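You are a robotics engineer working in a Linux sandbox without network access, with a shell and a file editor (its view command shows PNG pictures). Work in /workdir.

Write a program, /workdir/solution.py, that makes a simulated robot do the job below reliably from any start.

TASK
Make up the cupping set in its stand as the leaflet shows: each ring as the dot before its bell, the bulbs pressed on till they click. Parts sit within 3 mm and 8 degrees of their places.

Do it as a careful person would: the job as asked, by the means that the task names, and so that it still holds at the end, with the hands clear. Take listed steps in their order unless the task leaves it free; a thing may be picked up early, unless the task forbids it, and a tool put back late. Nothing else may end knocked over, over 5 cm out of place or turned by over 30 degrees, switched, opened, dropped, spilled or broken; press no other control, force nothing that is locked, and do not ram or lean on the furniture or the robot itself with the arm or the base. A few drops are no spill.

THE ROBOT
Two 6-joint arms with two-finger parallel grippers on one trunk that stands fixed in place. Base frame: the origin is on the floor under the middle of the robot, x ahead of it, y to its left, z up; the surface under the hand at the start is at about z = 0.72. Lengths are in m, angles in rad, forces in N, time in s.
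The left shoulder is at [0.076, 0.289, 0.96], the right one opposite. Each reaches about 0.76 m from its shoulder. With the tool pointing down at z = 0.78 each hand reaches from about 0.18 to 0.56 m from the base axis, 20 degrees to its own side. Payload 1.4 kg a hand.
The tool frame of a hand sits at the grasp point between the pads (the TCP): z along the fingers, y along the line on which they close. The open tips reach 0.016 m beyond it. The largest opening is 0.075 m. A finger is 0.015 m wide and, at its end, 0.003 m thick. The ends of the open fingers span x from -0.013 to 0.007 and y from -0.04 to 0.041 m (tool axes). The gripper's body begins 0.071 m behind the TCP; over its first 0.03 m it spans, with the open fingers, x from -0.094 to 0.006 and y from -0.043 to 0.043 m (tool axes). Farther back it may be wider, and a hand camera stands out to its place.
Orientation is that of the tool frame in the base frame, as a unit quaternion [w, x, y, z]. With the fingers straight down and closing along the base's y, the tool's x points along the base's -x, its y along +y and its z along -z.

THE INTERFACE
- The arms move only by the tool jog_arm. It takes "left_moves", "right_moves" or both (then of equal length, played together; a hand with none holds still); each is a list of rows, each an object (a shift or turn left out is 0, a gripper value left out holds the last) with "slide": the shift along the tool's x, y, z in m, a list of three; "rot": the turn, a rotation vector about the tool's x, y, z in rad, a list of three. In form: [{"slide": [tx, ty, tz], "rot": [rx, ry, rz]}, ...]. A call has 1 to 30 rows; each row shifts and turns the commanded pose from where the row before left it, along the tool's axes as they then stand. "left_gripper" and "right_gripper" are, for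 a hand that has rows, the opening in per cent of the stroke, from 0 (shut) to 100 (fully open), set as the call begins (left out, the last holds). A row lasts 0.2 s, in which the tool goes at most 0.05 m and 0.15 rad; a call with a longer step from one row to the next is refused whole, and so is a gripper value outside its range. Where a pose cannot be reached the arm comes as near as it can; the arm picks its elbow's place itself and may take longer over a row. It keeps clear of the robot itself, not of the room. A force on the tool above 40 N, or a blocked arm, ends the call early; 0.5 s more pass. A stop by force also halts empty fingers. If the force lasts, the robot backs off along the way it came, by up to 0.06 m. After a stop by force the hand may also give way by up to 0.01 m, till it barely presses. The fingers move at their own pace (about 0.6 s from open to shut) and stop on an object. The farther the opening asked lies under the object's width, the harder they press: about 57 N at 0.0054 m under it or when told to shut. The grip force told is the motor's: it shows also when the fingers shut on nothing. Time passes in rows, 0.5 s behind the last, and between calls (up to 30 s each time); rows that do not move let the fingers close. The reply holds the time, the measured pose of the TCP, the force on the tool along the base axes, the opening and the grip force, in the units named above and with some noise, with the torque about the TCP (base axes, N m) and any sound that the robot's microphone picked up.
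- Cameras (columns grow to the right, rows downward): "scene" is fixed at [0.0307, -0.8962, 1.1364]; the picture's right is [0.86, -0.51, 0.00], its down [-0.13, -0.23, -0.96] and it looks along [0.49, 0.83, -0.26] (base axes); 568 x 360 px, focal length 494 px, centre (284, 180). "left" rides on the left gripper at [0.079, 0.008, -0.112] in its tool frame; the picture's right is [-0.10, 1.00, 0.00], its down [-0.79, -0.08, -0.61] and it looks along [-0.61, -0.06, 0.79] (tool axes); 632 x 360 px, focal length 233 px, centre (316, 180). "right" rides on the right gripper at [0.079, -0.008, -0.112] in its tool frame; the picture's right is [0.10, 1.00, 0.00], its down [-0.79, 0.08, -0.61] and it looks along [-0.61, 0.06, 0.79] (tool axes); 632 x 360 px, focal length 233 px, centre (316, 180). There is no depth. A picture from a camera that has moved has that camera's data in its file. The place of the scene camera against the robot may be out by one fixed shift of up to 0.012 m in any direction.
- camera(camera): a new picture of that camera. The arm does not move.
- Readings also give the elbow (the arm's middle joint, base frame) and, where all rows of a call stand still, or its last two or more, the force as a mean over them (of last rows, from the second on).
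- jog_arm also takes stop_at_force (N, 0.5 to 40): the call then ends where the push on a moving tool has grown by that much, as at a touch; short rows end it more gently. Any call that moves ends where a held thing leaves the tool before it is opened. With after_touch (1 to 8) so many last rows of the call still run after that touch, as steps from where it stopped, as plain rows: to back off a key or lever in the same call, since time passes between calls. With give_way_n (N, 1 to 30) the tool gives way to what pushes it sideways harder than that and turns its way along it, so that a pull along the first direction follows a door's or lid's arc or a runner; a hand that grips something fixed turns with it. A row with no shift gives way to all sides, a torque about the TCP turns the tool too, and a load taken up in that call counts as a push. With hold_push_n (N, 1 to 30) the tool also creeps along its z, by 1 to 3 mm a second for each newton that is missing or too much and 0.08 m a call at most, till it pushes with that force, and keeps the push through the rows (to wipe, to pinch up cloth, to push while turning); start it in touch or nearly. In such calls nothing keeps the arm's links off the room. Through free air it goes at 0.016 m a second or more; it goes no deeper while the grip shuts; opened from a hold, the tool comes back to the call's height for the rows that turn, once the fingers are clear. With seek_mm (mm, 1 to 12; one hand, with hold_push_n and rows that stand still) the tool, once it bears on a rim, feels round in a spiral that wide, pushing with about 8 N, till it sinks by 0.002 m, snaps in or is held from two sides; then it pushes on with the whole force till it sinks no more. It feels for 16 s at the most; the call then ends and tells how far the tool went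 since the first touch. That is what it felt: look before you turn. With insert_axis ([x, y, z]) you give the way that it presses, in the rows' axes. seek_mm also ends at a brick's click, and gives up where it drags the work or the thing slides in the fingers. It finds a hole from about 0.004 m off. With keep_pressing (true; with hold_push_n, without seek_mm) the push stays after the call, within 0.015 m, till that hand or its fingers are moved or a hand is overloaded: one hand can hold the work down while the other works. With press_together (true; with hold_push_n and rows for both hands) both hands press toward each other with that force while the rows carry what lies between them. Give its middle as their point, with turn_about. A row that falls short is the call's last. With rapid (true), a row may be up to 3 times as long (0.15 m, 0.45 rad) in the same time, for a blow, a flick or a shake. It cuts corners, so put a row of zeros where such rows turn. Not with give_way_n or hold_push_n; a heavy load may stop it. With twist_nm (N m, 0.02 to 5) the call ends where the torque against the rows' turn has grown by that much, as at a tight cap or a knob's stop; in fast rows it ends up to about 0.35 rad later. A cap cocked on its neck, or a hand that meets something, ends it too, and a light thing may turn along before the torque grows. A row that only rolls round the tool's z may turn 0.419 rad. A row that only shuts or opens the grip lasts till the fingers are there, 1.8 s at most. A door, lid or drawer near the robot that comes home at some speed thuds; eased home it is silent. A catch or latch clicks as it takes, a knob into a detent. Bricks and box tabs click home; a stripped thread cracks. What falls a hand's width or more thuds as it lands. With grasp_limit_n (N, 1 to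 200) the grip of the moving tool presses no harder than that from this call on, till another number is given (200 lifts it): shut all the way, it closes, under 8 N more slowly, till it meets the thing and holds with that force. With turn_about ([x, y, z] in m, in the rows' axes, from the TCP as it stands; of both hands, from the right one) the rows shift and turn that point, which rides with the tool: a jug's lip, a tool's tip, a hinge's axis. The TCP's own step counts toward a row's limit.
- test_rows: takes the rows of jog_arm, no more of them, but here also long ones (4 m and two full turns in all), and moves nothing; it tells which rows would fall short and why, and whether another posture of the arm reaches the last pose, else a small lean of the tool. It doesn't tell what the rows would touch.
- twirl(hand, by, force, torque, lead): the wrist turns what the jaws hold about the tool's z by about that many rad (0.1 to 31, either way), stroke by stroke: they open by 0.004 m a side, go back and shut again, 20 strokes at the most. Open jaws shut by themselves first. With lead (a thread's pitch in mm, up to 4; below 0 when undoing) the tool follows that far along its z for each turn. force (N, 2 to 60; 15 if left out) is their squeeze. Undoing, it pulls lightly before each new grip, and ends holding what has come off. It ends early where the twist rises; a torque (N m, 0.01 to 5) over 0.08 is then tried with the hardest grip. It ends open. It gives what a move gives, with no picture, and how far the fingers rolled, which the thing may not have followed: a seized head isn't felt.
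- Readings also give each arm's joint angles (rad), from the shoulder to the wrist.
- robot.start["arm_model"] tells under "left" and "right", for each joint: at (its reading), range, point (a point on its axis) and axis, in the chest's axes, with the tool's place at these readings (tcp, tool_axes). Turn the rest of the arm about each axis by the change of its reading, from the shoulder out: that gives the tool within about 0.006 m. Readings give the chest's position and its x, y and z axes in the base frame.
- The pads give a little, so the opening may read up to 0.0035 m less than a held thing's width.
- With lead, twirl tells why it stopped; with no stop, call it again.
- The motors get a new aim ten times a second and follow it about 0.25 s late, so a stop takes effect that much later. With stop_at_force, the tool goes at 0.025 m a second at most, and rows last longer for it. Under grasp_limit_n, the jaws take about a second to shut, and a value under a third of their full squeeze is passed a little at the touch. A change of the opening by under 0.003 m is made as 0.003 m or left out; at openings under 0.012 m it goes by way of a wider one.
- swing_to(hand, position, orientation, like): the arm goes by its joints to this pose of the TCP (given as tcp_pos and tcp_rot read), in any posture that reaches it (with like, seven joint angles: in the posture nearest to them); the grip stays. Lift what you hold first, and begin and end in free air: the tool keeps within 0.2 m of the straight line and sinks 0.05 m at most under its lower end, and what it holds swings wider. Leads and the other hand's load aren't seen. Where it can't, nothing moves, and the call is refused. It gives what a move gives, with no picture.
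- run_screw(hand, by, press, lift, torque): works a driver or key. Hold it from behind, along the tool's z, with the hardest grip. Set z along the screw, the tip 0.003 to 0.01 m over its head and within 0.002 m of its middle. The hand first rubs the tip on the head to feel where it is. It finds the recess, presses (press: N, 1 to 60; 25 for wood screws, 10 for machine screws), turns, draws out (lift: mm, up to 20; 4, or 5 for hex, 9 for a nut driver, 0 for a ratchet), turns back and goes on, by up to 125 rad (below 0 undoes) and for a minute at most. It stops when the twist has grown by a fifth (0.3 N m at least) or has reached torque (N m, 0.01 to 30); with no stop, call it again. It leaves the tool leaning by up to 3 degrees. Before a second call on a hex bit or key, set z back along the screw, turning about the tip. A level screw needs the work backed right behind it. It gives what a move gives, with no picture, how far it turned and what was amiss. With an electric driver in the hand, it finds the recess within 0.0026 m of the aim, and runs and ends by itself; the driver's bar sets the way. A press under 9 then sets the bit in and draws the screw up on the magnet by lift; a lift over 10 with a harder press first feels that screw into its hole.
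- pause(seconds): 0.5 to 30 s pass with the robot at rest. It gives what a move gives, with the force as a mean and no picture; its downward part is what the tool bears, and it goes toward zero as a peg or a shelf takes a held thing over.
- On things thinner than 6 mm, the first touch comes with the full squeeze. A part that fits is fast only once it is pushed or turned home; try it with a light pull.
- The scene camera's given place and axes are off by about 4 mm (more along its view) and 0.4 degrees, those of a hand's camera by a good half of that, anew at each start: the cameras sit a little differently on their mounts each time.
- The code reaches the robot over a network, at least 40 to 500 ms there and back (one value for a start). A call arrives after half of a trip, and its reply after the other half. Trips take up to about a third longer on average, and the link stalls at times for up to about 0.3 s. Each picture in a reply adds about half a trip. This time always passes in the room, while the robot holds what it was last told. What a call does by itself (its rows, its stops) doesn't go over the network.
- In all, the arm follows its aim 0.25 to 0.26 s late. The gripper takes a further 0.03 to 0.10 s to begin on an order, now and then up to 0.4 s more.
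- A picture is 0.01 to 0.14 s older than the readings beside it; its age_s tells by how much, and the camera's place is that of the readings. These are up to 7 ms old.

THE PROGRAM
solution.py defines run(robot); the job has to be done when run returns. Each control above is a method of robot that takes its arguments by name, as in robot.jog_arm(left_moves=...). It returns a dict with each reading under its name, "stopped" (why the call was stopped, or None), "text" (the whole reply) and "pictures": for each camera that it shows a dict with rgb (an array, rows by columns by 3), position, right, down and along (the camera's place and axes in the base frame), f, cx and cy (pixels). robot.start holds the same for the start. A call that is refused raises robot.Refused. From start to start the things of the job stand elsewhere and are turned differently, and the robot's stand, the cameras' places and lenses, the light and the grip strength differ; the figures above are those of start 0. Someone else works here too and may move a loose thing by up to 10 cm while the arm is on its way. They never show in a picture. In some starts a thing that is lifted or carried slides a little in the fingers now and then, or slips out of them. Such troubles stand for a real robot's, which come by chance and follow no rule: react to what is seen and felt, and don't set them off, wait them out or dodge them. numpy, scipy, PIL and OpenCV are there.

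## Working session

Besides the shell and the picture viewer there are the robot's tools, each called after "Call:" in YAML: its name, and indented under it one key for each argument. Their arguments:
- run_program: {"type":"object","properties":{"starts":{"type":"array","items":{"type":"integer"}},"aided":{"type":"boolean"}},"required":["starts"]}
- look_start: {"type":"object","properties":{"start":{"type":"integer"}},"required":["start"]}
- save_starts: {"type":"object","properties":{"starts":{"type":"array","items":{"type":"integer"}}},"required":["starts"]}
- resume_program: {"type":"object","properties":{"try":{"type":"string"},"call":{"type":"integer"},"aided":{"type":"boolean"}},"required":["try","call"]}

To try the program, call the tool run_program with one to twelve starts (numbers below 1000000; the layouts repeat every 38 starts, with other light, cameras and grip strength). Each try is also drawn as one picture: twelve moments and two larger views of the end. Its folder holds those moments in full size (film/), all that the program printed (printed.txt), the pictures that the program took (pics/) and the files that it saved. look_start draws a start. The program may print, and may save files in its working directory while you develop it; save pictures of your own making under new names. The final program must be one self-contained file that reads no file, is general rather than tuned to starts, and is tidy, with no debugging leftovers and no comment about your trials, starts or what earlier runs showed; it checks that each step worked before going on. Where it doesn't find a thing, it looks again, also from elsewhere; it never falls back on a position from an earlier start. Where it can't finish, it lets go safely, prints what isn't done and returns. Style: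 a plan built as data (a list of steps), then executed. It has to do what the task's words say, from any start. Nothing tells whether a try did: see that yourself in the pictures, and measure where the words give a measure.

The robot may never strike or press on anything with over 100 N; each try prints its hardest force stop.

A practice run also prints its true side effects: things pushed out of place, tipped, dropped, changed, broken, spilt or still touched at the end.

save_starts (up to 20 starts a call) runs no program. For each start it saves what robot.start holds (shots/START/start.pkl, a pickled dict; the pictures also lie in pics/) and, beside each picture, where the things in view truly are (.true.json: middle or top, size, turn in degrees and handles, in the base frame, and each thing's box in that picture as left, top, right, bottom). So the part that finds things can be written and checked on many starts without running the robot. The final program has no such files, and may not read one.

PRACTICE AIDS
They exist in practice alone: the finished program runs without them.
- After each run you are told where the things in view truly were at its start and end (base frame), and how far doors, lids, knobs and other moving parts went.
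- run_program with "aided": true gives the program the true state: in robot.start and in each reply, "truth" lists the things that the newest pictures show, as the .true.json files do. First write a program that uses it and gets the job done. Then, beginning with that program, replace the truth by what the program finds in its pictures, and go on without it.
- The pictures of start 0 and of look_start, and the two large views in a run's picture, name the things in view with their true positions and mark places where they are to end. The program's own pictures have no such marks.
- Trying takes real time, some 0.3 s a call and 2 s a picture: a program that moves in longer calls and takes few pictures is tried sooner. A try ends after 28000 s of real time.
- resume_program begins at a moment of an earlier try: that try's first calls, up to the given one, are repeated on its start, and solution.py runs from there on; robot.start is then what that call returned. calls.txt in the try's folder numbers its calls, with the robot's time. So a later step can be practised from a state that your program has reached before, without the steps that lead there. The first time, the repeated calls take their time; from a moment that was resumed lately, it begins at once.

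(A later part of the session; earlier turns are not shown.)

```bash
cd /workdir && cat src/a_geom.py src/b_pic.py
```

```text
import copy
import functools
import itertools
from dataclasses import dataclass

import cv2
import numpy as np
from scipy.optimize import linear_sum_assignment
from scipy.spatial.transform import Rotation

# ---------------------------------------------------------------- poses

UP = np.array([0.0, 0.0, 1.0])
DOWN = np.diag([-1.0, 1.0, -1.0])  # tool axes with the fingers straight down
DEG = np.pi / 180


def turn(axis, angle):
    """Rotation matrices about axis 0, 1 or 2, for one angle or an array of them."""
    c, s = np.cos(angle), np.sin(angle)
    i, j = (axis + 1) % 3, (axis + 2) % 3
    R = np.zeros(np.shape(angle) + (3, 3))
    R[..., axis, axis] = 1
    R[..., i, i] = R[..., j, j] = c
    R[..., j, i], R[..., i, j] = s, -s
    return R


def pose(R=np.eye(3), p=(0, 0, 0)):
    T = np.zeros(np.broadcast_shapes(np.shape(R)[:-2], np.shape(p)[:-1]) + (4, 4))
    T[..., :3, :3], T[..., :3, 3], T[..., 3, 3] = R, p, 1
    return T


def shifted(T, shift):
    return pose(T[..., :3, :3], T[..., :3, 3] + shift)


def inv(T):
    return np.linalg.inv(T)


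def from_twist(v):
    return pose(Rotation.from_rotvec(v[3:]).as_matrix(), v[:3])


def to_twist(T):
    return np.r_[T[:3, 3], Rotation.from_matrix(T[:3, :3]).as_rotvec()]


def carry(T, points):
    return points @ np.swapaxes(T[..., :3, :3], -1, -2) + T[..., None, :3, 3]


def in_frame(T, points):
    return (points - T[:3, 3]) @ T[:3, :3]


def norm(v):
    return np.linalg.norm(v, axis=-1)


def unit(v):
    return v / (norm(v)[..., None] + 1e-12)


def angle_between(a, b):
    return np.arccos(np.clip(np.sum(unit(a) * unit(b), -1), -1, 1))


def tool_pose(p, heading, tilt):
    """Fingers leaning from straight down towards `heading` by `tilt`, closing on a level line."""
    return pose(turn(2, heading) @ turn(1, -tilt) @ DOWN, p)


def moved(P, pivot, change):
    """The pose shifted, and turned about the pivot, along the axes that it is given in."""
    R = Rotation.from_rotvec(change[3:]).as_matrix()
    return pose(R @ P[:3, :3], R @ (P[:3, 3] - pivot) + pivot + change[:3])


def difference(goal, T):
    return np.r_[goal[:3, 3] - T[:3, 3], to_twist(goal @ inv(T))[3:]]


# ---------------------------------------------------------------- the arm's chain
# Angles are counted from the posture with a square elbow and the fingers down. The chain starts
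# on the first joint's axis at the height of the shoulder.

JOINT_AXES = (2, 1, 1, 1, 0, 2)
LINKS = np.array([(0, 0, 0), (.02, 0, 0), (0, 0, .264), (.245, 0, .06), (0, 0, -.0739), (0, 0, 0)])
FLANGE = pose(DOWN, (-.044, 0, -.1664))
LOW = np.array([-2.5, -1.535, -1.535, -3.106, -1.53, -2.059])
HIGH = np.array([2.5, 2.059, 1.483, -.035, 1.53, 2.059])
STIFFNESS = np.array([80, 75, 80, 12, 12, 12])  # N m per rad
MASSES = ((1.3, (0, 0, .13)), (1.0, (.12, 0, .05)), (.45, (0, 0, -.04)), (.4, (0, 0, 0)), (.7, (0, 0, -.06)))


def chain(q):
    """The frames of the six joints and of the tool."""
    frames, T = [], np.eye(4)
    for j, axis in enumerate(JOINT_AXES):
        T = T @ pose(turn(axis, q[..., j]), LINKS[j])
        frames.append(T)
    return frames + [T @ FLANGE]


def forward(q):
    return chain(q)[-1]


def jacobian(q):
    """The tool's shift and turn per joint angle, in the chain's base axes."""
    frames = chain(q)
    axes = np.array([F[:3, a] for F, a in zip(frames, JOINT_AXES)])
    levers = frames[-1][:3, 3] - np.array([F[:3, 3] for F in frames[:6]])
    return np.hstack([np.cross(axes, levers), axes]).T


def backward(T):
    """Joint angles with the elbow up for tool poses; NaN where out of reach."""
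    R = T[..., :3, :3]
    wrist = T[..., :3, 3] - .044 * R[..., 0] - .1664 * R[..., 2]
    swing = np.arctan2(wrist[..., 1], wrist[..., 0])
    Q = turn(2, -swing) @ R @ DOWN
    pitch = np.arctan2(Q[..., 0, 2], Q[..., 2, 2])
    x = norm(wrist[..., :2]) + .0739 * np.sin(pitch) - .02
    z = wrist[..., 2] + .0739 * np.cos(pitch)
    upper, fore = .264, np.hypot(.245, .06)
    c = (x * x + z * z - upper ** 2 - fore ** 2) / (2 * upper * fore)
    elbow = np.where(abs(c) < 1, np.arccos(np.clip(c, -1, 1)), np.nan)
    shoulder = np.arctan2(x, z) - np.arctan2(fore * np.sin(elbow), upper + fore * c)
    elbow = elbow - np.arctan2(.245, .06)
    return np.stack([swing, shoulder, elbow, pitch - shoulder - elbow,
                     -np.arcsin(np.clip(Q[..., 1, 2], -1, 1)), np.arctan2(Q[..., 1, 0], Q[..., 1, 1])], -1)


def weight_torques(q):
    frames = chain(q)
    torques = np.zeros(q.shape)
    for k, (mass, centre) in enumerate(MASSES, 1):
        at = frames[k][..., :3, :3] @ np.array(centre, float) + frames[k][..., :3, 3]
        for j in range(1, k + 1):
            moment = np.cross(at - frames[j][..., :3, 3], -9.81 * mass * UP)
            torques[..., j] += np.sum(moment * frames[j][..., :3, JOINT_AXES[j]], -1)
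    return torques


# ---------------------------------------------------------------- the stand and its board
# The world frame has its origin on the floor under the stand's place on the board, x towards its back row.
# The board is fixed. The stand may slide, so it has a pose of its own.

TABLE_Z, BOARD_Z, STAND_Z = .720, .728, .752
STAND = (-.068, .068, -.135, .135)
BOARD = (-.150, .160, -.250, .250)
SEAT_X, DOT_X, DOT_RADIUS, SEAT_DEPTH = -.022, -.059, .005, .007
SEAT_Y = (.108, .047, -.021, -.096)
BELL_RADII = (.015, .019, .023, .027)
BOTTLE_HOLE, MUSHROOM_HOLE = (.044, .070, .0168), (.044, -.060, .0068)


def inside(box, p, margin=0.0):
    return ((p[..., 0] > box[0] - margin) & (p[..., 0] < box[1] + margin)
            & (p[..., 1] > box[2] - margin) & (p[..., 1] < box[3] + margin))


def ground(p, stand):
    return np.where(inside(STAND, in_frame(stand, p)), STAND_Z, np.where(inside(BOARD, p), BOARD_Z, TABLE_Z))


def circle(count):
    t = (np.arange(count) + .5) * 2 * np.pi / count
    return np.c_[np.cos(t), np.sin(t), 0 * t]


def landmark_edges():
    """Points on the edges of the stand and the board, with their outward direction and kind."""
    points, outward, kinds = [], [], []

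    def add(p, out, kind):
        points.append(p)
        outward.append(np.broadcast_to(out, p.shape))
        kinds.extend([kind] * len(p))

    for (x0, x1, y0, y1), z, kind, step in ((STAND, STAND_Z, "stand", .006), (BOARD, BOARD_Z, "board", .008)):
        corners = np.array([(x0, y0, z), (x1, y0, z), (x1, y1, z), (x0, y1, z)])
        for a, b in zip(corners, np.roll(corners, -1, 0)):
            share = np.linspace(0, 1, int(norm(b - a) / step))[1:-1, None]
            add(a + share * (b - a), np.cross(unit(b - a), UP), kind)
    for y, radius in zip(SEAT_Y, BELL_RADII):
        add((SEAT_X, y, STAND_Z) + (radius + .0003) * circle(30), circle(30), "hole")
        add((DOT_X, y, STAND_Z) + DOT_RADIUS * circle(12), circle(12), "dot")
    for x, y, radius in (BOTTLE_HOLE, MUSHROOM_HOLE):
        add((x, y, STAND_Z) + radius * circle(24), circle(24), "hole")
    return np.vstack(points), np.vstack(outward), np.array(kinds)


EDGE_POINTS, EDGE_OUTWARD, EDGE_KINDS = landmark_edges()


# ---------------------------------------------------------------- pictures

class View:
    """A picture of a hand's camera, with the poses of the camera and the stand and the pixels that the hand hides."""

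    def __init__(self, picture, camera, stand):
        self.rgb = cv2.GaussianBlur(picture["rgb"].astype(np.float32), (0, 0), .6)
        self.f, self.centre = picture["f"], np.array([picture["cx"], picture["cy"]])
        self.size = np.array(self.rgb.shape[1::-1])
        self.camera, self.stand = camera, stand
        self.hidden = np.zeros(self.rgb.shape[:2], np.uint8)
        self.maps, self.in_hand = {}, False

    def project(self, points, camera=None):
        camera = self.camera if camera is None else camera
        c = (points - camera[:3, 3]) @ camera[:3, :3]
        return c[..., :2] / np.maximum(c[..., 2:], 1e-3) * self.f + self.centre

    def sample(self, image, pixels):
        flat = np.clip(pixels.reshape(-1, 2) - .5, -10, 5000).astype(np.float32)
        padded = np.resize(flat, (len(flat) // 1000 + 1, 1000, 2))
        values = cv2.remap(image, padded, None, cv2.INTER_LINEAR, borderMode=cv2.BORDER_REPLICATE)
        return values.reshape(-1, *image.shape[2:])[:len(flat)].reshape(pixels.shape[:-1] + image.shape[2:])

    def open_at(self, pixels, hidden=None):
        within = np.all((pixels > 3) & (pixels < self.size - 3), -1)
        index = np.clip(pixels, 0, self.size - 1).astype(int)
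        return within & ((self.hidden if hidden is None else hidden)[index[..., 1], index[..., 0]] == 0)

    def paint(self, mask, points, margin):
        """Marks the convex outline of the points, grown by `margin` pixels."""
        ahead = (points - self.camera[:3, 3]) @ self.camera[:3, 2] > .01
        if ahead.sum() > 2:
            hull = cv2.convexHull(np.clip(self.project(points[ahead]), -3000, 3000).astype(np.int32))
            cv2.fillConvexPoly(mask, hull, 1)
            cv2.polylines(mask, [hull], True, 1, 2 * margin + 1)

    def behind_stand(self, points):
        points = in_frame(self.stand, points)
        ray = in_frame(self.stand, self.camera[:3, 3]) - points
        share = (STAND_Z - points[..., 2:]) / ray[..., 2:]
        blocked = inside(STAND, points + share * ray, .001) | inside(STAND, points + share / 2 * ray)
        return blocked & (share[..., 0] > 0)

    def across(self, points, along, out, camera):
        """Where edge points show, and the directions in the picture that cross the edge outwards."""
        pixels = self.project(points, camera)
        normals = unit(self.project(points + 1e-4 * along, camera) - pixels)[:, ::-1] * (1, -1)
        outward = np.sum((self.project(points + 1e-4 * out, camera) - pixels) * normals, 1)
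        return pixels, normals * np.where(outward < 0, -1, 1)[:, None]

    def profiles(self, image, pixels, normals, reach):
        """Values across edges, from inside to outside, in steps of half a pixel."""
        steps = np.arange(-reach - 1, reach + 1.01, .5)
        across = pixels[:, None] + steps[:, None] * normals[:, None]
        along = (normals[:, ::-1] * (1, -1))[:, None]
        return sum(self.sample(image, across + k * along) for k in (-1, 0, 1)) / 3


def strongest(response, reach, least):
    """Where each row of edge responses peaks, in pixels from its middle, and whether it does."""
    steps = np.linspace(-reach, reach, response.shape[1])
    best = np.clip(np.argmax(response * np.exp(-.3 * (steps / reach) ** 2), 1), 1, len(steps) - 2)
    a, b, c = (response[np.arange(len(best)), best + k] for k in (-1, 0, 1))
    return steps[best] + .25 * (a - c) / np.minimum(a - 2 * b + c, -1e-6), (b >= a) & (b >= c) & (b > least)


def robust_fit(misses, start, information, scale, rounds=3):
    """Gauss-Newton fit of small changes to edge misses in pixels, with a prior at zero.

    Returns the changes, the misses left and the information that the edges alone give."""
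    x = np.array(start, float)
    for _ in range(rounds):
        r = misses(x)
        J = np.array([misses(x + 1e-5 * e) - r for e in np.eye(len(x))]).T / 1e-5
        weights = 1 / (1 + (r / scale) ** 2) ** 2 / max(scale, .7) ** 2
        H = J.T @ (J * weights[:, None])
        x = x - np.linalg.solve(H + information, J.T @ (weights * r) + information @ x)
    return x, misses(x), H


@dataclass
class Sighting:
    camera: np.ndarray
    stand: np.ndarray
    information: np.ndarray  # on the camera's pose, from the edges alone
    fitting: int  # edge points
    in_sight: int

    def good(self):
        return self.fitting > max(25, .5 * self.in_sight)


def track_stand(view, camera, spread, reaches, hidden=None, stand=None, slide=1e-6):
    """Fits the poses of the camera and the stand to the edges of the stand and the board.

    `spread` is the covariance of `camera`, and the stand may be some `slide` metres off its pose."""
    view = copy.copy(view)
    view.camera, view.stand = camera, view.stand if stand is None else stand
    prior = np.diag(np.r_[np.zeros(6), np.array([slide, slide, 8 * slide]) ** -2])
    prior[:6, :6] = inv(spread)
    on_board = EDGE_KINDS[:, None] == "board"

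    def stand_for(x):
        return view.stand @ pose(turn(2, x[8]), (x[6], x[7], 0))

    def points_for(x):
        return np.where(on_board, EDGE_POINTS, carry(stand_for(x), EDGE_POINTS))

    x, H, fitting, chosen = np.zeros(9), np.zeros((9, 9)), 0, []
    outward = np.where(on_board, EDGE_OUTWARD, EDGE_OUTWARD @ view.stand[:3, :3].T)
    facing = np.sum(unit(camera[:3, 3] - points_for(x)) * outward, 1)
    usable = ~((EDGE_KINDS == "hole") & (facing > -.15)) & ~(view.behind_stand(EDGE_POINTS) & on_board[:, 0])
    for reach in reaches:
        now = camera @ from_twist(x[:6])
        chosen = np.flatnonzero(usable & view.open_at(view.project(points_for(x), now), hidden))
        if len(chosen) < 12:
            return Sighting(camera, view.stand, np.zeros((6, 6)), 0, len(chosen))
        pixels, normals = view.across(points_for(x)[chosen], np.cross(UP, outward[chosen]), outward[chosen], now)
        values = view.profiles(view.rgb, pixels, normals, reach)
        step = (values[:, 4:] - values[:, :-4]) / (values.mean(1, keepdims=True) + 15)
        light, kind = step.mean(2), EDGE_KINDS[chosen, None]
        response = np.select([kind == "dot", kind == "hole", (kind == "board") | (facing[chosen, None] > .1)],
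                             [1.5 * norm(step - light[..., None]), light, -light], step[..., 2])
        offsets, found = strongest(response, reach, .06)
        which, normals, seen = chosen[found], normals[found], (pixels + offsets[:, None] * normals)[found]
        x, left, H = robust_fit(
            lambda v: np.sum((view.project(points_for(v)[which], camera @ from_twist(v[:6])) - seen) * normals, 1),
            x, prior, reach / 3)
        fitting = int(np.sum(abs(left) < .8))
    return Sighting(camera @ from_twist(x[:6]), stand_for(x), H[:6, :6], fitting, len(chosen))


def wood_scores(view, camera, points, cell):
    """For a level grid of points, how much each looks like the stand's middle: wood with a pale rim all round."""
    pixels = view.project(points, camera)
    seen = view.open_at(pixels).astype(np.float32)
    rgb = view.sample(view.rgb, pixels) + 10
    warmth = np.log(rgb[..., 0] / rgb[..., 2]) * seen

    def mean(x, y, depth, width):
        size, shift = (int(width / cell), int(depth / cell)), (-round(x / cell), -round(y / cell))
        share = np.roll(cv2.blur(seen, size), shift, (0, 1))
        return np.where(share > .25, np.roll(cv2.blur(warmth, size), shift, (0, 1)) / (share + 1e-6), np.nan)

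    wood = np.stack([mean(x, y, .06, .09) for x in (-.034, .034) for y in (-.088, 0, .088)])
    rim = np.stack([mean(-.1, 0, .03, .26), mean(.1, 0, .03, .26), mean(0, -.16, .13, .03), mean(0, .16, .13, .03)])
    contrast = np.nan_to_num(wood[:, None] - rim[None], nan=0)
    return np.minimum(contrast, .7).mean((0, 1)) + .3 * contrast.min((0, 1))


def stand_candidates(view, centre, yaws, nods):
    """Likely poses of the camera against the stand, the best first. The stand is looked for around `centre`."""
    cell, found = .006, []
    grid = np.stack(np.meshgrid(np.arange(-.3, .3, cell), np.arange(-.5, .5, cell), [0], indexing="ij"), -1)[:, :, 0]
    for yaw, nod in itertools.product(yaws, nods):
        camera = view.camera @ pose(turn(0, nod))
        points = grid @ turn(2, yaw).T + (*centre, STAND_Z - .006)
        scores = wood_scores(view, camera, points, cell)
        best = np.unravel_index(np.argmax(scores), scores.shape)
        found.append((scores[best], inv(pose(turn(2, yaw), points[best] * (1, 1, 0))) @ camera))
    return [camera for _, camera in sorted(found, key=lambda f: -f[0])[:8]]
```

```bash
cd /workdir && cat src/c_parts.py src/c_sight.py src/d_hand.py
```

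```text
# ---------------------------------------------------------------- the parts
# Every part is a body of revolution. Its frame sits in the middle of its foot, with z along its axis.

@dataclass(eq=False)
class Shape:
    name: str
    look: str
    pieces: list  # convex pieces, each a list of (height, radius) in mm
    grips: list  # (height, radius) in mm where the fingers take it, and how much the planner dislikes that
    squeeze: float  # N
    give: float = .004  # by how much the opening may read less than its width
    bore: float = 0.0  # radius of a hole right through it
    blank: tuple = ()  # ranges of height that don't have its look

    def __post_init__(self):
        self.pieces = [np.array(p, float) / 1000 for p in self.pieces]
        self.skins = [(p[:, None, 1:] * circle(40) + p[:, None, :1] * UP).reshape(-1, 3) for p in self.pieces]
        self.skin = np.vstack(self.skins)
        self.profile = np.vstack(self.pieces)
        self.height, self.radius = self.profile.max(0)
        solid = np.zeros((600, 400), np.uint8)  # half millimetres, from 0.1 m under the foot
        for p in self.pieces:
            corners = np.vstack([(p[0, 0], 0), p, (p[-1, 0], 0)])[:, ::-1] * 2000 + (0, 200)
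            cv2.fillPoly(solid, [corners.round().astype(np.int32)], 1)
        outer, inner = (cv2.distanceTransform(m, cv2.DIST_L2, 5) for m in (1 - solid, solid))
        self.distances = (outer - np.maximum(inner - 1, 0)) / 2000

    def distance(self, P, points):
        local = in_frame(P, points)
        rows = np.clip(local[..., 2] * 2000 + 200.5, 0, 599).astype(int)
        return self.distances[rows, np.minimum(np.hypot(local[..., 0], local[..., 1]) * 2000 + .5, 399).astype(int)]

    def balls(self):
        z = np.arange(.002, self.height, .006)
        return z[:, None] * UP, np.interp(z, *self.profile[np.argsort(self.profile[:, 0], kind="stable")].T)


def bell(name, radius):
    r = radius * 1000
    dome = [(22 + 20 * np.sin(a), 7.7 + (r - 7.7) * np.cos(a)) for a in np.arange(0, 91, 15) * DEG]
    return Shape(name + " bell", "glass", [[(0, r)] + dome, [(40, 7.7), (51, 7.7)], [(51, 6), (62, 6)]],
                 [(47, 7.7, 0), (15, r, 0)], 20)


def ring(colour):
    return Shape(colour + " ring", colour, [[(0, 12.3), (10, 12.3)]], [(5, 12.3, 0)], 5, bore=.0083)


BOTTLE = Shape("oil bottle", "brown", [[(0, 16.3), (57, 16.3), (63, 13), (68, 9)], [(68, 10.7), (86, 10.7)]],
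               [(77, 10.7, 0), (48, 16.3, 0)], 25, blank=((.012, .050), (.067, .1)))
MUSHROOM = Shape("mushroom", "jade", [[(0, 6.5), (34, 6.5)], [(33, 10), (36, 17), (39, 18.8), (44, 16), (48, 9), (50, 2)]],
                 [(39, 18.8, 0)], 25)
BULB = Shape("bulb", "pink", [[(0, 10.5), (15, 10.5)],
                              [(29 - 18 * np.cos(a), 18 * np.sin(a)) for a in np.arange(30, 181, 15) * DEG]],
             [(29, 18, 0)], 20, give=.012)
BELLS = [bell(name, r) for name, r in zip(("tiny", "small", "medium", "large"), BELL_RADII)]
RINGS = [ring(colour) for colour in ("yellow", "green", "blue", "purple")]


@dataclass(eq=False)
class Part:
    shape: Shape
    pose: np.ndarray = None  # None while it is lost
    placed: bool = False

    def middle(self):
        return self.pose[:3, 3] + self.pose[:3, 2] * self.shape.height / 2


# ---------------------------------------------------------------- seeing the parts

# Colours as log(red / green), log(green / blue) and log(brightness), each against the board's.
PALETTE = {
    "pale": [(0, 0, 0), (.02, .03, -.4), (0, -.03, -.15), (-.07, -.08, .25), (-.03, -.06, .1), (.03, .04, -1)],
    "mat": [(-.13, .04, -.15), (-.17, .08, -.7), (-.07, .03, -.3)],
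    "wood": [(.18, .2, -.1), (.23, .3, -.6), (.1, .14, 0), (.07, .22, .1)],
    "dark": [(-.02, -.08, -1.9)],
    "glass": [(-.09, -.06, -.3), (-.16, -.04, -.4), (-.08, -.06, -.7)],
    "pink": [(.33, -.13, -.2), (.37, -.07, -.8), (.2, -.14, .05)],
    "brown": [(.36, .27, -1.3), (.2, .1, -1.6), (.45, .4, -1.2)],
    "jade": [(-.35, .18, -.35), (-.29, .2, -1.1)],
    "yellow": [(.05, .6, -.2), (.12, .95, -.7), (.05, .55, -1), (-.05, .4, 0), (.12, .7, -1.6)],
    "green": [(-.5, .33, -.8), (-.7, .55, -1.2), (-.42, .33, -1.5)],
    "blue": [(-.42, -.52, -.7), (-.3, -.35, -1.2)],
    "purple": [(.25, -.62, -.8), (.12, -.38, -1.2)],
}
GREENS = ["jade", "green"]
COLOUR_LOW, COLOUR_STEP, COLOUR_CELLS = np.array([-.8, -.8, -2.2]), np.array([.012, .012, .1]), (120, 150, 28)
LEAFLET_FOOT, LEAFLET_FACE = np.array([.172, 0, TABLE_Z]), unit(np.array([-.28, 0, .125]))


def level_grid(box, step, z=0.0):
    x, y = np.meshgrid(np.arange(box[0], box[1], step), np.arange(box[2], box[3], step), indexing="ij")
    return np.stack([x, y, 0 * x + z], -1)


def board_colour(view):
    points = level_grid(BOARD, .01, BOARD_Z).reshape(-1, 3)
    pixels = view.project(points)
    colours = view.sample(view.rgb, pixels)
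    usable = view.open_at(pixels) & ~inside(STAND, in_frame(view.stand, points), .005) & ~view.behind_stand(points)
    usable &= colours.max(1) < 251
    return np.median(colours[usable], 0) if usable.sum() > 150 else None


def colour_tables():
    """For each look and each cell of colours: 1 where it clearly is this look, -1 where it clearly isn't."""
    cells = np.stack(np.meshgrid(*(np.arange(n) for n in COLOUR_CELLS), indexing="ij"), -1).reshape(-1, 3)
    colours = (COLOUR_LOW + cells * COLOUR_STEP).astype(np.float32)
    distances = {look: np.minimum.reduce([norm((colours - np.float32(c)) * np.float32((1, 1, .2))) for c in samples])
                 for look, samples in PALETTE.items()}
    tables = {}
    for look in PALETTE:
        own = GREENS if look in GREENS else [look]
        near = np.minimum.reduce([distances[n] for n in own])
        far = np.minimum.reduce([d for n, d in distances.items() if n not in own])
        tables[look] = np.clip(2.5 * (far - near) / (far + near + .02), -1, 1)
    return tables


COLOUR_TABLES = colour_tables()


def colour_features(rgb, white):
    logs = np.log(rgb + 5) - np.log(white + 5)
    return np.stack([logs[..., 0] - logs[..., 1], logs[..., 1] - logs[..., 2], logs.mean(-1)], -1)


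def sort_colours(view, white):
    """Gives the view its pixels' colour cells, and the pictures in which glass shows."""
    cells = np.round((colour_features(view.rgb, np.float32(white)) - COLOUR_LOW) / COLOUR_STEP).astype(int)
    view.cells = np.ravel_multi_index(np.moveaxis(cells, -1, 0), COLOUR_CELLS, mode="clip").astype(np.int32)
    view.blueness = np.log(view.rgb + 10) @ np.float32((-1.6, 0, .6))
    # Glass before wood looks pale, so pale counts as glass where nothing pale is behind.
    pale, wood = np.zeros((2,) + view.hidden.shape, np.uint8)
    view.paint(pale, level_grid(BOARD, .0099, BOARD_Z).reshape(-1, 3), 3)
    view.paint(pale, level_grid((0, .3, -.4, .4), .02).reshape(-1, 3)[:, [0, 1, 0]] * (.447, 1, 1) + LEAFLET_FOOT, 3)
    view.paint(wood, carry(view.stand, level_grid((-.064, .065, -.132, .133), .008, STAND_Z).reshape(-1, 3)), 0)
    glass = evidence(view, "glass")
    view.maps["glass"] = np.where(pale > wood, glass, np.maximum(glass, np.minimum(evidence(view, "pale"), .5)))


def evidence(view, look):
    if look not in view.maps:
        view.maps[look] = COLOUR_TABLES[look][view.cells]
    return view.maps[look]


def outline(shape, view, P):
    """Points on the outline of a part in a view, their pixels and the directions that cross it outwards."""
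    def hull(skin):
        points = carry(P, skin)
        pixels = view.project(points)
        order = cv2.convexHull(pixels.astype(np.float32), returnPoints=False)[:, 0]
        return np.c_[skin[:, 2], points, pixels][np.r_[order, order[0]]]

    def along(corners):
        way = np.r_[0, np.cumsum(norm(np.diff(corners[:, 4:], axis=0)))]
        count = int(np.clip(way[-1] / 3, 12, 80))
        at = ((np.arange(count) + .5) * way[-1] / count + np.array([[0], [-1], [1]])) % way[-1]
        here, before, after = np.stack([np.interp(at, way, c) for c in corners.T], -1)
        return np.c_[here, unit(after[:, 4:] - before[:, 4:])[:, ::-1] * (1, -1)]

    def outside(corners, edge):
        normals = unit(np.diff(corners[:, 4:], axis=0))[:, ::-1] * (1, -1)
        return (edge[:, 4:6] @ normals.T - np.sum(corners[1:, 4:] * normals, 1)).max(1)

    hulls, edges = [hull(skin) for skin in shape.skins], []
    for corners in hulls:
        edge = along(corners)
        for other in hulls:
            edge = edge if other is corners else edge[outside(other, edge) > 1.5]
        edges.append(edge)
    if shape.bore:
        mouths = [hull(shape.bore * circle(40) + z * UP) for z in (0, shape.height)]
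        for corners, other in (mouths, mouths[::-1]):
            edge = along(corners)
            edges.append(edge[outside(other, edge) < -1.5] * (1, 1, 1, 1, 1, 1, -1, -1))
    edge = np.vstack(edges)
    for low, high in shape.blank:
        edge = edge[(edge[:, 0] < low) | (edge[:, 0] > high)]
    return edge[:, 1:4], edge[:, 4:6], edge[:, 6:]


def scale_at(view, point):
    """Pixels per metre at this point; 0 if it is out of sight."""
    depth = (point - view.camera[:3, 3]) @ view.camera[:3, 2]
    return view.f / depth if depth > .05 and np.all(abs(view.project(point) - view.centre) < view.size / 2) else 0


def contrasts(shape, view, P, shifts, hidden=None):
    """For shifts of a part: the sum over its outline of how much it looks like an edge, and the share in sight."""
    points, _, normals = outline(shape, view, P)
    pixels = view.project(points + shifts[:, None])
    across = normals * scale_at(view, P[:3, 3] + P[:3, 2] * shape.height / 2) * .001
    seen = view.open_at(pixels, hidden) & ~view.behind_stand(points + .002 * UP)
    inner, outer = (5, 1.5) if shape.look == "glass" else (2, 2.5)
    inner, outer = pixels - inner * across, pixels + outer * across
    look = evidence(view, shape.look)
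    values = (view.sample(look, inner) - view.sample(look, outer)) / 2
    if shape.look == "glass":
        values = values / 2 + np.clip(view.sample(view.blueness, inner) - view.sample(view.blueness, outer), -.3, .3) / .6
    return (values * seen).mean(1), seen.mean(1)


def edge_offsets(shape, view, pixels, normals, reach, scale):
    """How far outside the predicted outline the part's edge shows, in pixels, and where it does."""
    if shape.look == "glass":
        half = int(np.clip(round(.004 * scale), 2, 12))
        values = view.profiles(view.blueness, pixels - GLASS_INSET * scale * normals, normals, reach + half / 2 - 1)
        sums = np.cumsum(np.pad(values, ((0, 0), (1, 0))), 1)
        boxes = (sums[:, half:] - sums[:, :-half]) / half
        return strongest(boxes[:, :-half - 1] - boxes[:, half + 1:], reach, .06)
    values = view.profiles(evidence(view, shape.look), pixels, normals, reach)
    offsets, found = strongest(values[:, :-4] - values[:, 4:], reach, .35)
    values = view.profiles(view.rgb, pixels + offsets[:, None] * normals, normals, 2)
    change = unit(values[:, -2] - values[:, 3])[:, None]
    finer, sharp = strongest(np.sum((values[:, 5:-1] - values[:, 1:-5]) * change, 2), 1.5, 10)
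    return offsets + finer * sharp, found


GLASS_INSET = .0012
VIEW_BLUR = .0004  # how far the outline as a whole may be off in one view


def edge_equations(shape, view, P, reach, hidden):
    """Normal equations for the shift and turn of a part about its middle, from one view; and the edge counts."""
    middle = P[:3, 3] + P[:3, 2] * shape.height / 2
    scale = scale_at(view, middle)
    if not scale:
        return np.zeros((6, 6)), np.zeros(6), np.zeros(2)
    points, pixels, normals = outline(shape, view, P)
    seen = view.open_at(pixels, hidden)
    if not view.in_hand:
        seen &= ~view.behind_stand(points + .002 * UP)
    if seen.sum() < 6:
        return np.zeros((6, 6)), np.zeros(6), np.zeros(2)
    points, pixels, normals = points[seen], pixels[seen], normals[seen]
    offsets, found = edge_offsets(shape, view, pixels, normals, max(2, round(reach * scale)), scale)
    slopes = np.sum((view.project(points[:, None] + 1e-5 * np.eye(3)) - pixels[:, None]) * normals[:, None], 2) / 1e-5
    J = np.hstack([slopes, np.cross(points - middle, slopes), normals])
    spread = max(reach / 2.5, .001 if shape.look == "glass" else .0005) * scale + .3
    weights = found / (1 + (offsets / spread) ** 2) ** 2 / spread ** 2 / 2
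    H, b = J.T @ (J * weights[:, None]), J.T @ (weights * offsets)
    gain = H[:6, 6:] @ inv(H[6:, 6:] + np.eye(2) / (VIEW_BLUR * scale) ** 2)
    counts = np.sum(found & (abs(offsets) < spread)), len(offsets)
    return H[:6, :6] - gain @ H[6:, :6], b[:6] - gain @ b[6:], np.array(counts)


def lowest_gap(shape, P, stand):
    """The point of a part that is nearest to the ground, and its height over it."""
    points = carry(P, shape.skin)
    gaps = points[:, 2] - ground(points, stand)
    return points[np.argmin(gaps)], gaps.min()


def fit_part(shape, start, sights, information, reaches, resting=False):
    """Fits a part's pose to its outline in (view, hidden) pairs.

    `information` tells how well the shift and turn about its middle are known at `start`. Returns the
    pose, the information on it, the number of edge points that fit and the number in sight."""
    P, total = start, np.zeros(6)
    for reach in reaches:
        middle = P[:3, 3] + P[:3, 2] * shape.height / 2
        H, b, counts = (sum(x) for x in zip(*[edge_equations(shape, v, P, reach, hidden) for v, hidden in sights]))
        if resting:
            point, gap = lowest_gap(shape, P, sights[-1][0].stand)
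            J, weight = np.r_[UP, np.cross(point - middle, UP)], 1 / (.0005 ** 2 + gap ** 2)
            H, b = H + weight * np.outer(J, J), b - weight * J * gap
        change = np.linalg.solve(H + information, b - information @ total)
        P, total = moved(P, middle, change), total + change
    return P, H + information, *counts


def loose(shift, angle):
    return np.diag(np.repeat([shift, angle], 3) ** -2.0)


def resting_pose(shape, middle, R, stand):
    P = pose(R, middle - R[:, 2] * shape.height / 2)
    under = carry(P, shape.skin)
    return shifted(P, UP * (ground(middle, stand) - under[:, 2].min()))


def fit_resting(shape, start, sights, reaches=(.008, .006, .005, .004, .003, .003, .002, .0015)):
    """Like fit_part, for a part that lies or stands on the ground; upright, if it is nearly so."""
    P, information, fitting, in_sight = fit_part(shape, start, sights, loose(.01, .3), reaches, True)
    if shape.bore and P[2, 2] < 0:
        P = P @ pose(turn(0, np.pi), UP * shape.height)
    if angle_between(P[:3, 2], UP) < max((8 if shape.bore else 5) * DEG, 2 * np.sqrt(np.diag(inv(information))[3:5].max())):
        upright = resting_pose(shape, P[:3, 3] + P[:3, 2] * shape.height / 2, np.eye(3), sights[-1][0].stand)
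        return fit_part(shape, upright, sights, np.diag([1e4, 1e4, 1e10, 1e7, 1e7, 1e7]), reaches[-2:])
    return P, information, fitting, in_sight


SEARCHED = (-.33, .17, -.42, .345)
LYING = [turn(2, yaw) @ turn(1, tilt) for tilt in (75 * DEG, 100 * DEG) for yaw in np.arange(0, 360, 30) * DEG]
LEANING = [turn(2, yaw) @ turn(1, tilt) for tilt in (30 * DEG, 90 * DEG) for yaw in np.arange(0, 360, 60) * DEG]


def spots(look, views, box, heights, count):
    """Places at which most views show this look, the clearest first."""
    cell = .004
    points = level_grid(box, cell)
    points[..., 2] = ground(points, views[-1].stand)
    points = points + np.multiply.outer(heights, UP)[:, None, None]
    total, weight = np.zeros(points.shape[:-1]), np.full(points.shape[:-1], .7)
    for view in views:
        pixels = view.project(points)
        seen = view.open_at(pixels) & ~view.behind_stand(points)
        total += seen * view.sample(evidence(view, look), pixels)
        weight += seen
    scores = np.array([cv2.blur(np.maximum(layer + .3, 0), (5, 5)) for layer in total / weight]).max(0)
    found = []
    for _ in range(count):
        best = np.unravel_index(np.argmax(scores), scores.shape)
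        if scores[best] < .15:
            break
        found.append(points[0][best] - heights[0] * UP)
        scores[norm(points[0][..., :2] - found[-1][:2]) < .03] = 0
    return found


def best_views(views, point, count):
    useful = [v for v in views if scale_at(v, point) and v.open_at(v.project(point))]
    return sorted(useful, key=lambda v: norm(v.camera[:3, 3] - point))[:count]


def likeliest_poses(shape, spot, views, count=3):
    """Resting poses near the spot that match the views best."""
    stand = views[-1].stand
    shifts = level_grid((-.015, .016, -.015, .016), .003).reshape(-1, 3)
    shifts[:, 2] = ground(spot + shifts, stand) - spot[2]
    tried = []
    for R in [np.eye(3)] + (LEANING if shape.bore else LYING):
        P = resting_pose(shape, spot, R, stand)
        values, shares = (sum(x) for x in zip(*[contrasts(shape, v, P, shifts) for v in views]))
        scores = values / (shares + .5)
        tried.append((scores.max() + .05 * (R[2, 2] == 1), shifted(P, shifts[np.argmax(scores)])))
    return [P for _, P in sorted(tried, key=lambda t: -t[0])[:count]]


def clarity(shape, P, sights):
    """How clearly a part shows at this pose: 1 at best, 0 for not at all; and in how many views."""
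    values, shares = (sum(x)[0] for x in zip(*[contrasts(shape, v, P, np.zeros((1, 3)), hidden) for v, hidden in sights]))
    return values / (shares + .3), shares


def masked(view, part, parts):
    """The view, with the pixels that the hand or other parts hide of this part."""
    hidden = view.hidden.copy()
    eye = view.camera[:3, 3]
    for other in parts:
        if other is not part and other.pose is not None:
            if other.shape.look == part.shape.look or norm(other.middle() - eye) < norm(part.middle() - eye):
                for skin in other.shape.skins:
                    view.paint(hidden, carry(other.pose, skin), 2)
    return view, hidden


def find_parts(lost, known, views, box=SEARCHED):
    """Gives poses to those of the lost parts that the views show clearly."""
    finds = []
    for look in {part.shape.look for part in lost}:
        shapes = {part.shape for part in lost if part.shape.look == look}
        count = sum(part.shape.look == look for part in lost + known) + 2
        for spot in spots(look, views, box, SPOT_HEIGHTS.get(look, (.006,)), count):
            near = best_views(views, spot + .01 * UP, 5)
            for shape in shapes if near else ():
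                sights = [masked(v, Part(shape, pose(p=spot)), known) for v in near]
                for start in likeliest_poses(shape, spot, near):
                    P, _, fitting, in_sight = fit_resting(shape, start, sights)
                    finds.append(((clarity(shape, P, sights)[0] + fitting / (in_sight + 5)) / 2, Part(shape, P)))
    taken = list(known)
    for score, find in sorted(finds, key=lambda f: -f[0]):
        part = next((p for p in lost if p.shape is find.shape and p.pose is None), None)
        if part and score > CLEAR and all(o.shape.distance(o.pose, find.middle()) > .005 and
                                          find.shape.distance(find.pose, o.middle()) > .005 for o in taken):
            part.pose, part.score = find.pose, score
            taken.append(part)
    return finds


CLEAR = .2
SPOT_HEIGHTS = {"glass": (.016, .028), "pink": (.022,), "brown": (.005, .016, .058), "jade": (.016, .04)}


# ---------------------------------------------------------------- the hand

FULL_OPENING = .075
FINGER_FRONT = .0058
# A finger from its tip to its root, in the tool frame: z, thickness, x of its back edge.
FINGER = np.array([(15.5, 2.6, -4.8), (8, 4, -11.8), (0, 5.4, -18.6), (-10, 7.1, -24.7), (-20, 11, -31.2),
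                   (-30, 15.2, -37.8), (-42, 22, -60), (-52, 29, -88), (-64, 36, -92)]) / 1000


def hand_outline(width):
    """Convex pieces of the hand, as its own camera sees them."""
    pieces = [np.array(list(itertools.product((-.094, .007), (-.05, .05), (-.06, -.10))))]
    for s, ends in itertools.product((-1, 1), (FINGER[:4], FINGER[3:6], FINGER[5:])):
        corners = [(x, y, z) for z, thick, back in ends
                   for x, y in ((FINGER_FRONT, 0), (FINGER_FRONT, thick), (back, 0), (back, .0025))]
        pieces.append((np.array(corners) + (0, width / 2, 0)) * (1, s, 1))
    return pieces


def hand_balls(width):
    """Balls that cover the hand: their middles in the tool frame, and their radii."""
    finger = []
    for z in np.array([15.5, 11, 5, -3, -12, -21, -30, -41, -52, -62]) / 1000:
        thick, back = (np.interp(-z, -FINGER[:, 0], FINGER[:, k]) for k in (1, 2))
        inset = min(thick / 2, .007) if z < .015 else 0
        for x in np.linspace(FINGER_FRONT - inset, back + inset, 3 if z > -.035 else 5):
            across = {inset, thick - inset} if x > back / 2 else {inset}
            finger += [(x, width / 2 + y, z, inset) for y in across]
    body = [(x, y, -.078, .014) for x in np.linspace(-.084, -.004, 4) for y in (-.034, -.011, .011, .034)]
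    body += [(-.044, 0, z, .034) for z in (-.115, -.145, -.175)]
    body += [(x, 0, -.122, .012) for x in (0, .02, .04, .06)] + [(.087, y, -.121, .021) for y in (-.007, .007)]
    balls = np.vstack([finger, np.array(finger) * (1, -1, 1, 1), body])
    return balls[:, :3], balls[:, 3]


def finger_edges(width):
    """Points on the outline of the open fingers, with the directions along it and out of it."""
    z, thick, back = FINGER[:6].T
    outer, inner = np.c_[0 * z + FINGER_FRONT, thick, z], np.c_[back, 0 * z, z]
    tip = np.array([(FINGER_FRONT, 0, z[0])])
    found = []
    for line, out in ((outer, (0, 1, 0)), (np.vstack([tip, inner]), (0, -1, 0)), (np.vstack([tip, outer[:1]]), UP)):
        for s, (a, b), share in itertools.product((-1, 1), zip(line, line[1:]), (.125, .375, .625, .875)):
            found.append(np.array([a + share * (b - a) + (0, width / 2, 0), unit(b - a), out]) * (1, s, 1))
    return np.swapaxes(found, 0, 1)


def fit_fingers(sightings, mount):
    """The camera's pose in the frame of the fingers, from (view, width) of the empty, open hand."""
    x = np.zeros(6)
    for reach in (10, 7, 4, 3, 2):
        camera, edges = from_twist(x) @ mount, []
        for view, width in sightings:
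            points, along, out = finger_edges(width)
            pixels, normals = view.across(points, along, out, camera)
            light = view.rgb.max(2)
            values = view.profiles(light, pixels, normals, reach)
            dark = values[:, :-4]
            offsets, roughly = strongest((values[:, 4:] - dark) / (dark + 40) * (dark < 130), reach, .3)
            pixels = pixels + offsets[:, None] * normals
            values = view.profiles(light, pixels, normals, 2)
            offsets, found = strongest(values[:, 4:] - values[:, :-4], 2, 25)
            edges.append(np.hstack([points, normals, pixels + offsets[:, None] * normals])[roughly & found])
        points, normals, seen = np.split(np.vstack(edges), (3, 5), 1)
        x, _, _ = robust_fit(lambda v: np.sum((view.project(points, from_twist(v) @ mount) - seen) * normals, 1),
                             x, np.diag(np.repeat([.0023, .004], 3) ** -2), reach / 3, 2)
    return from_twist(x) @ mount
```

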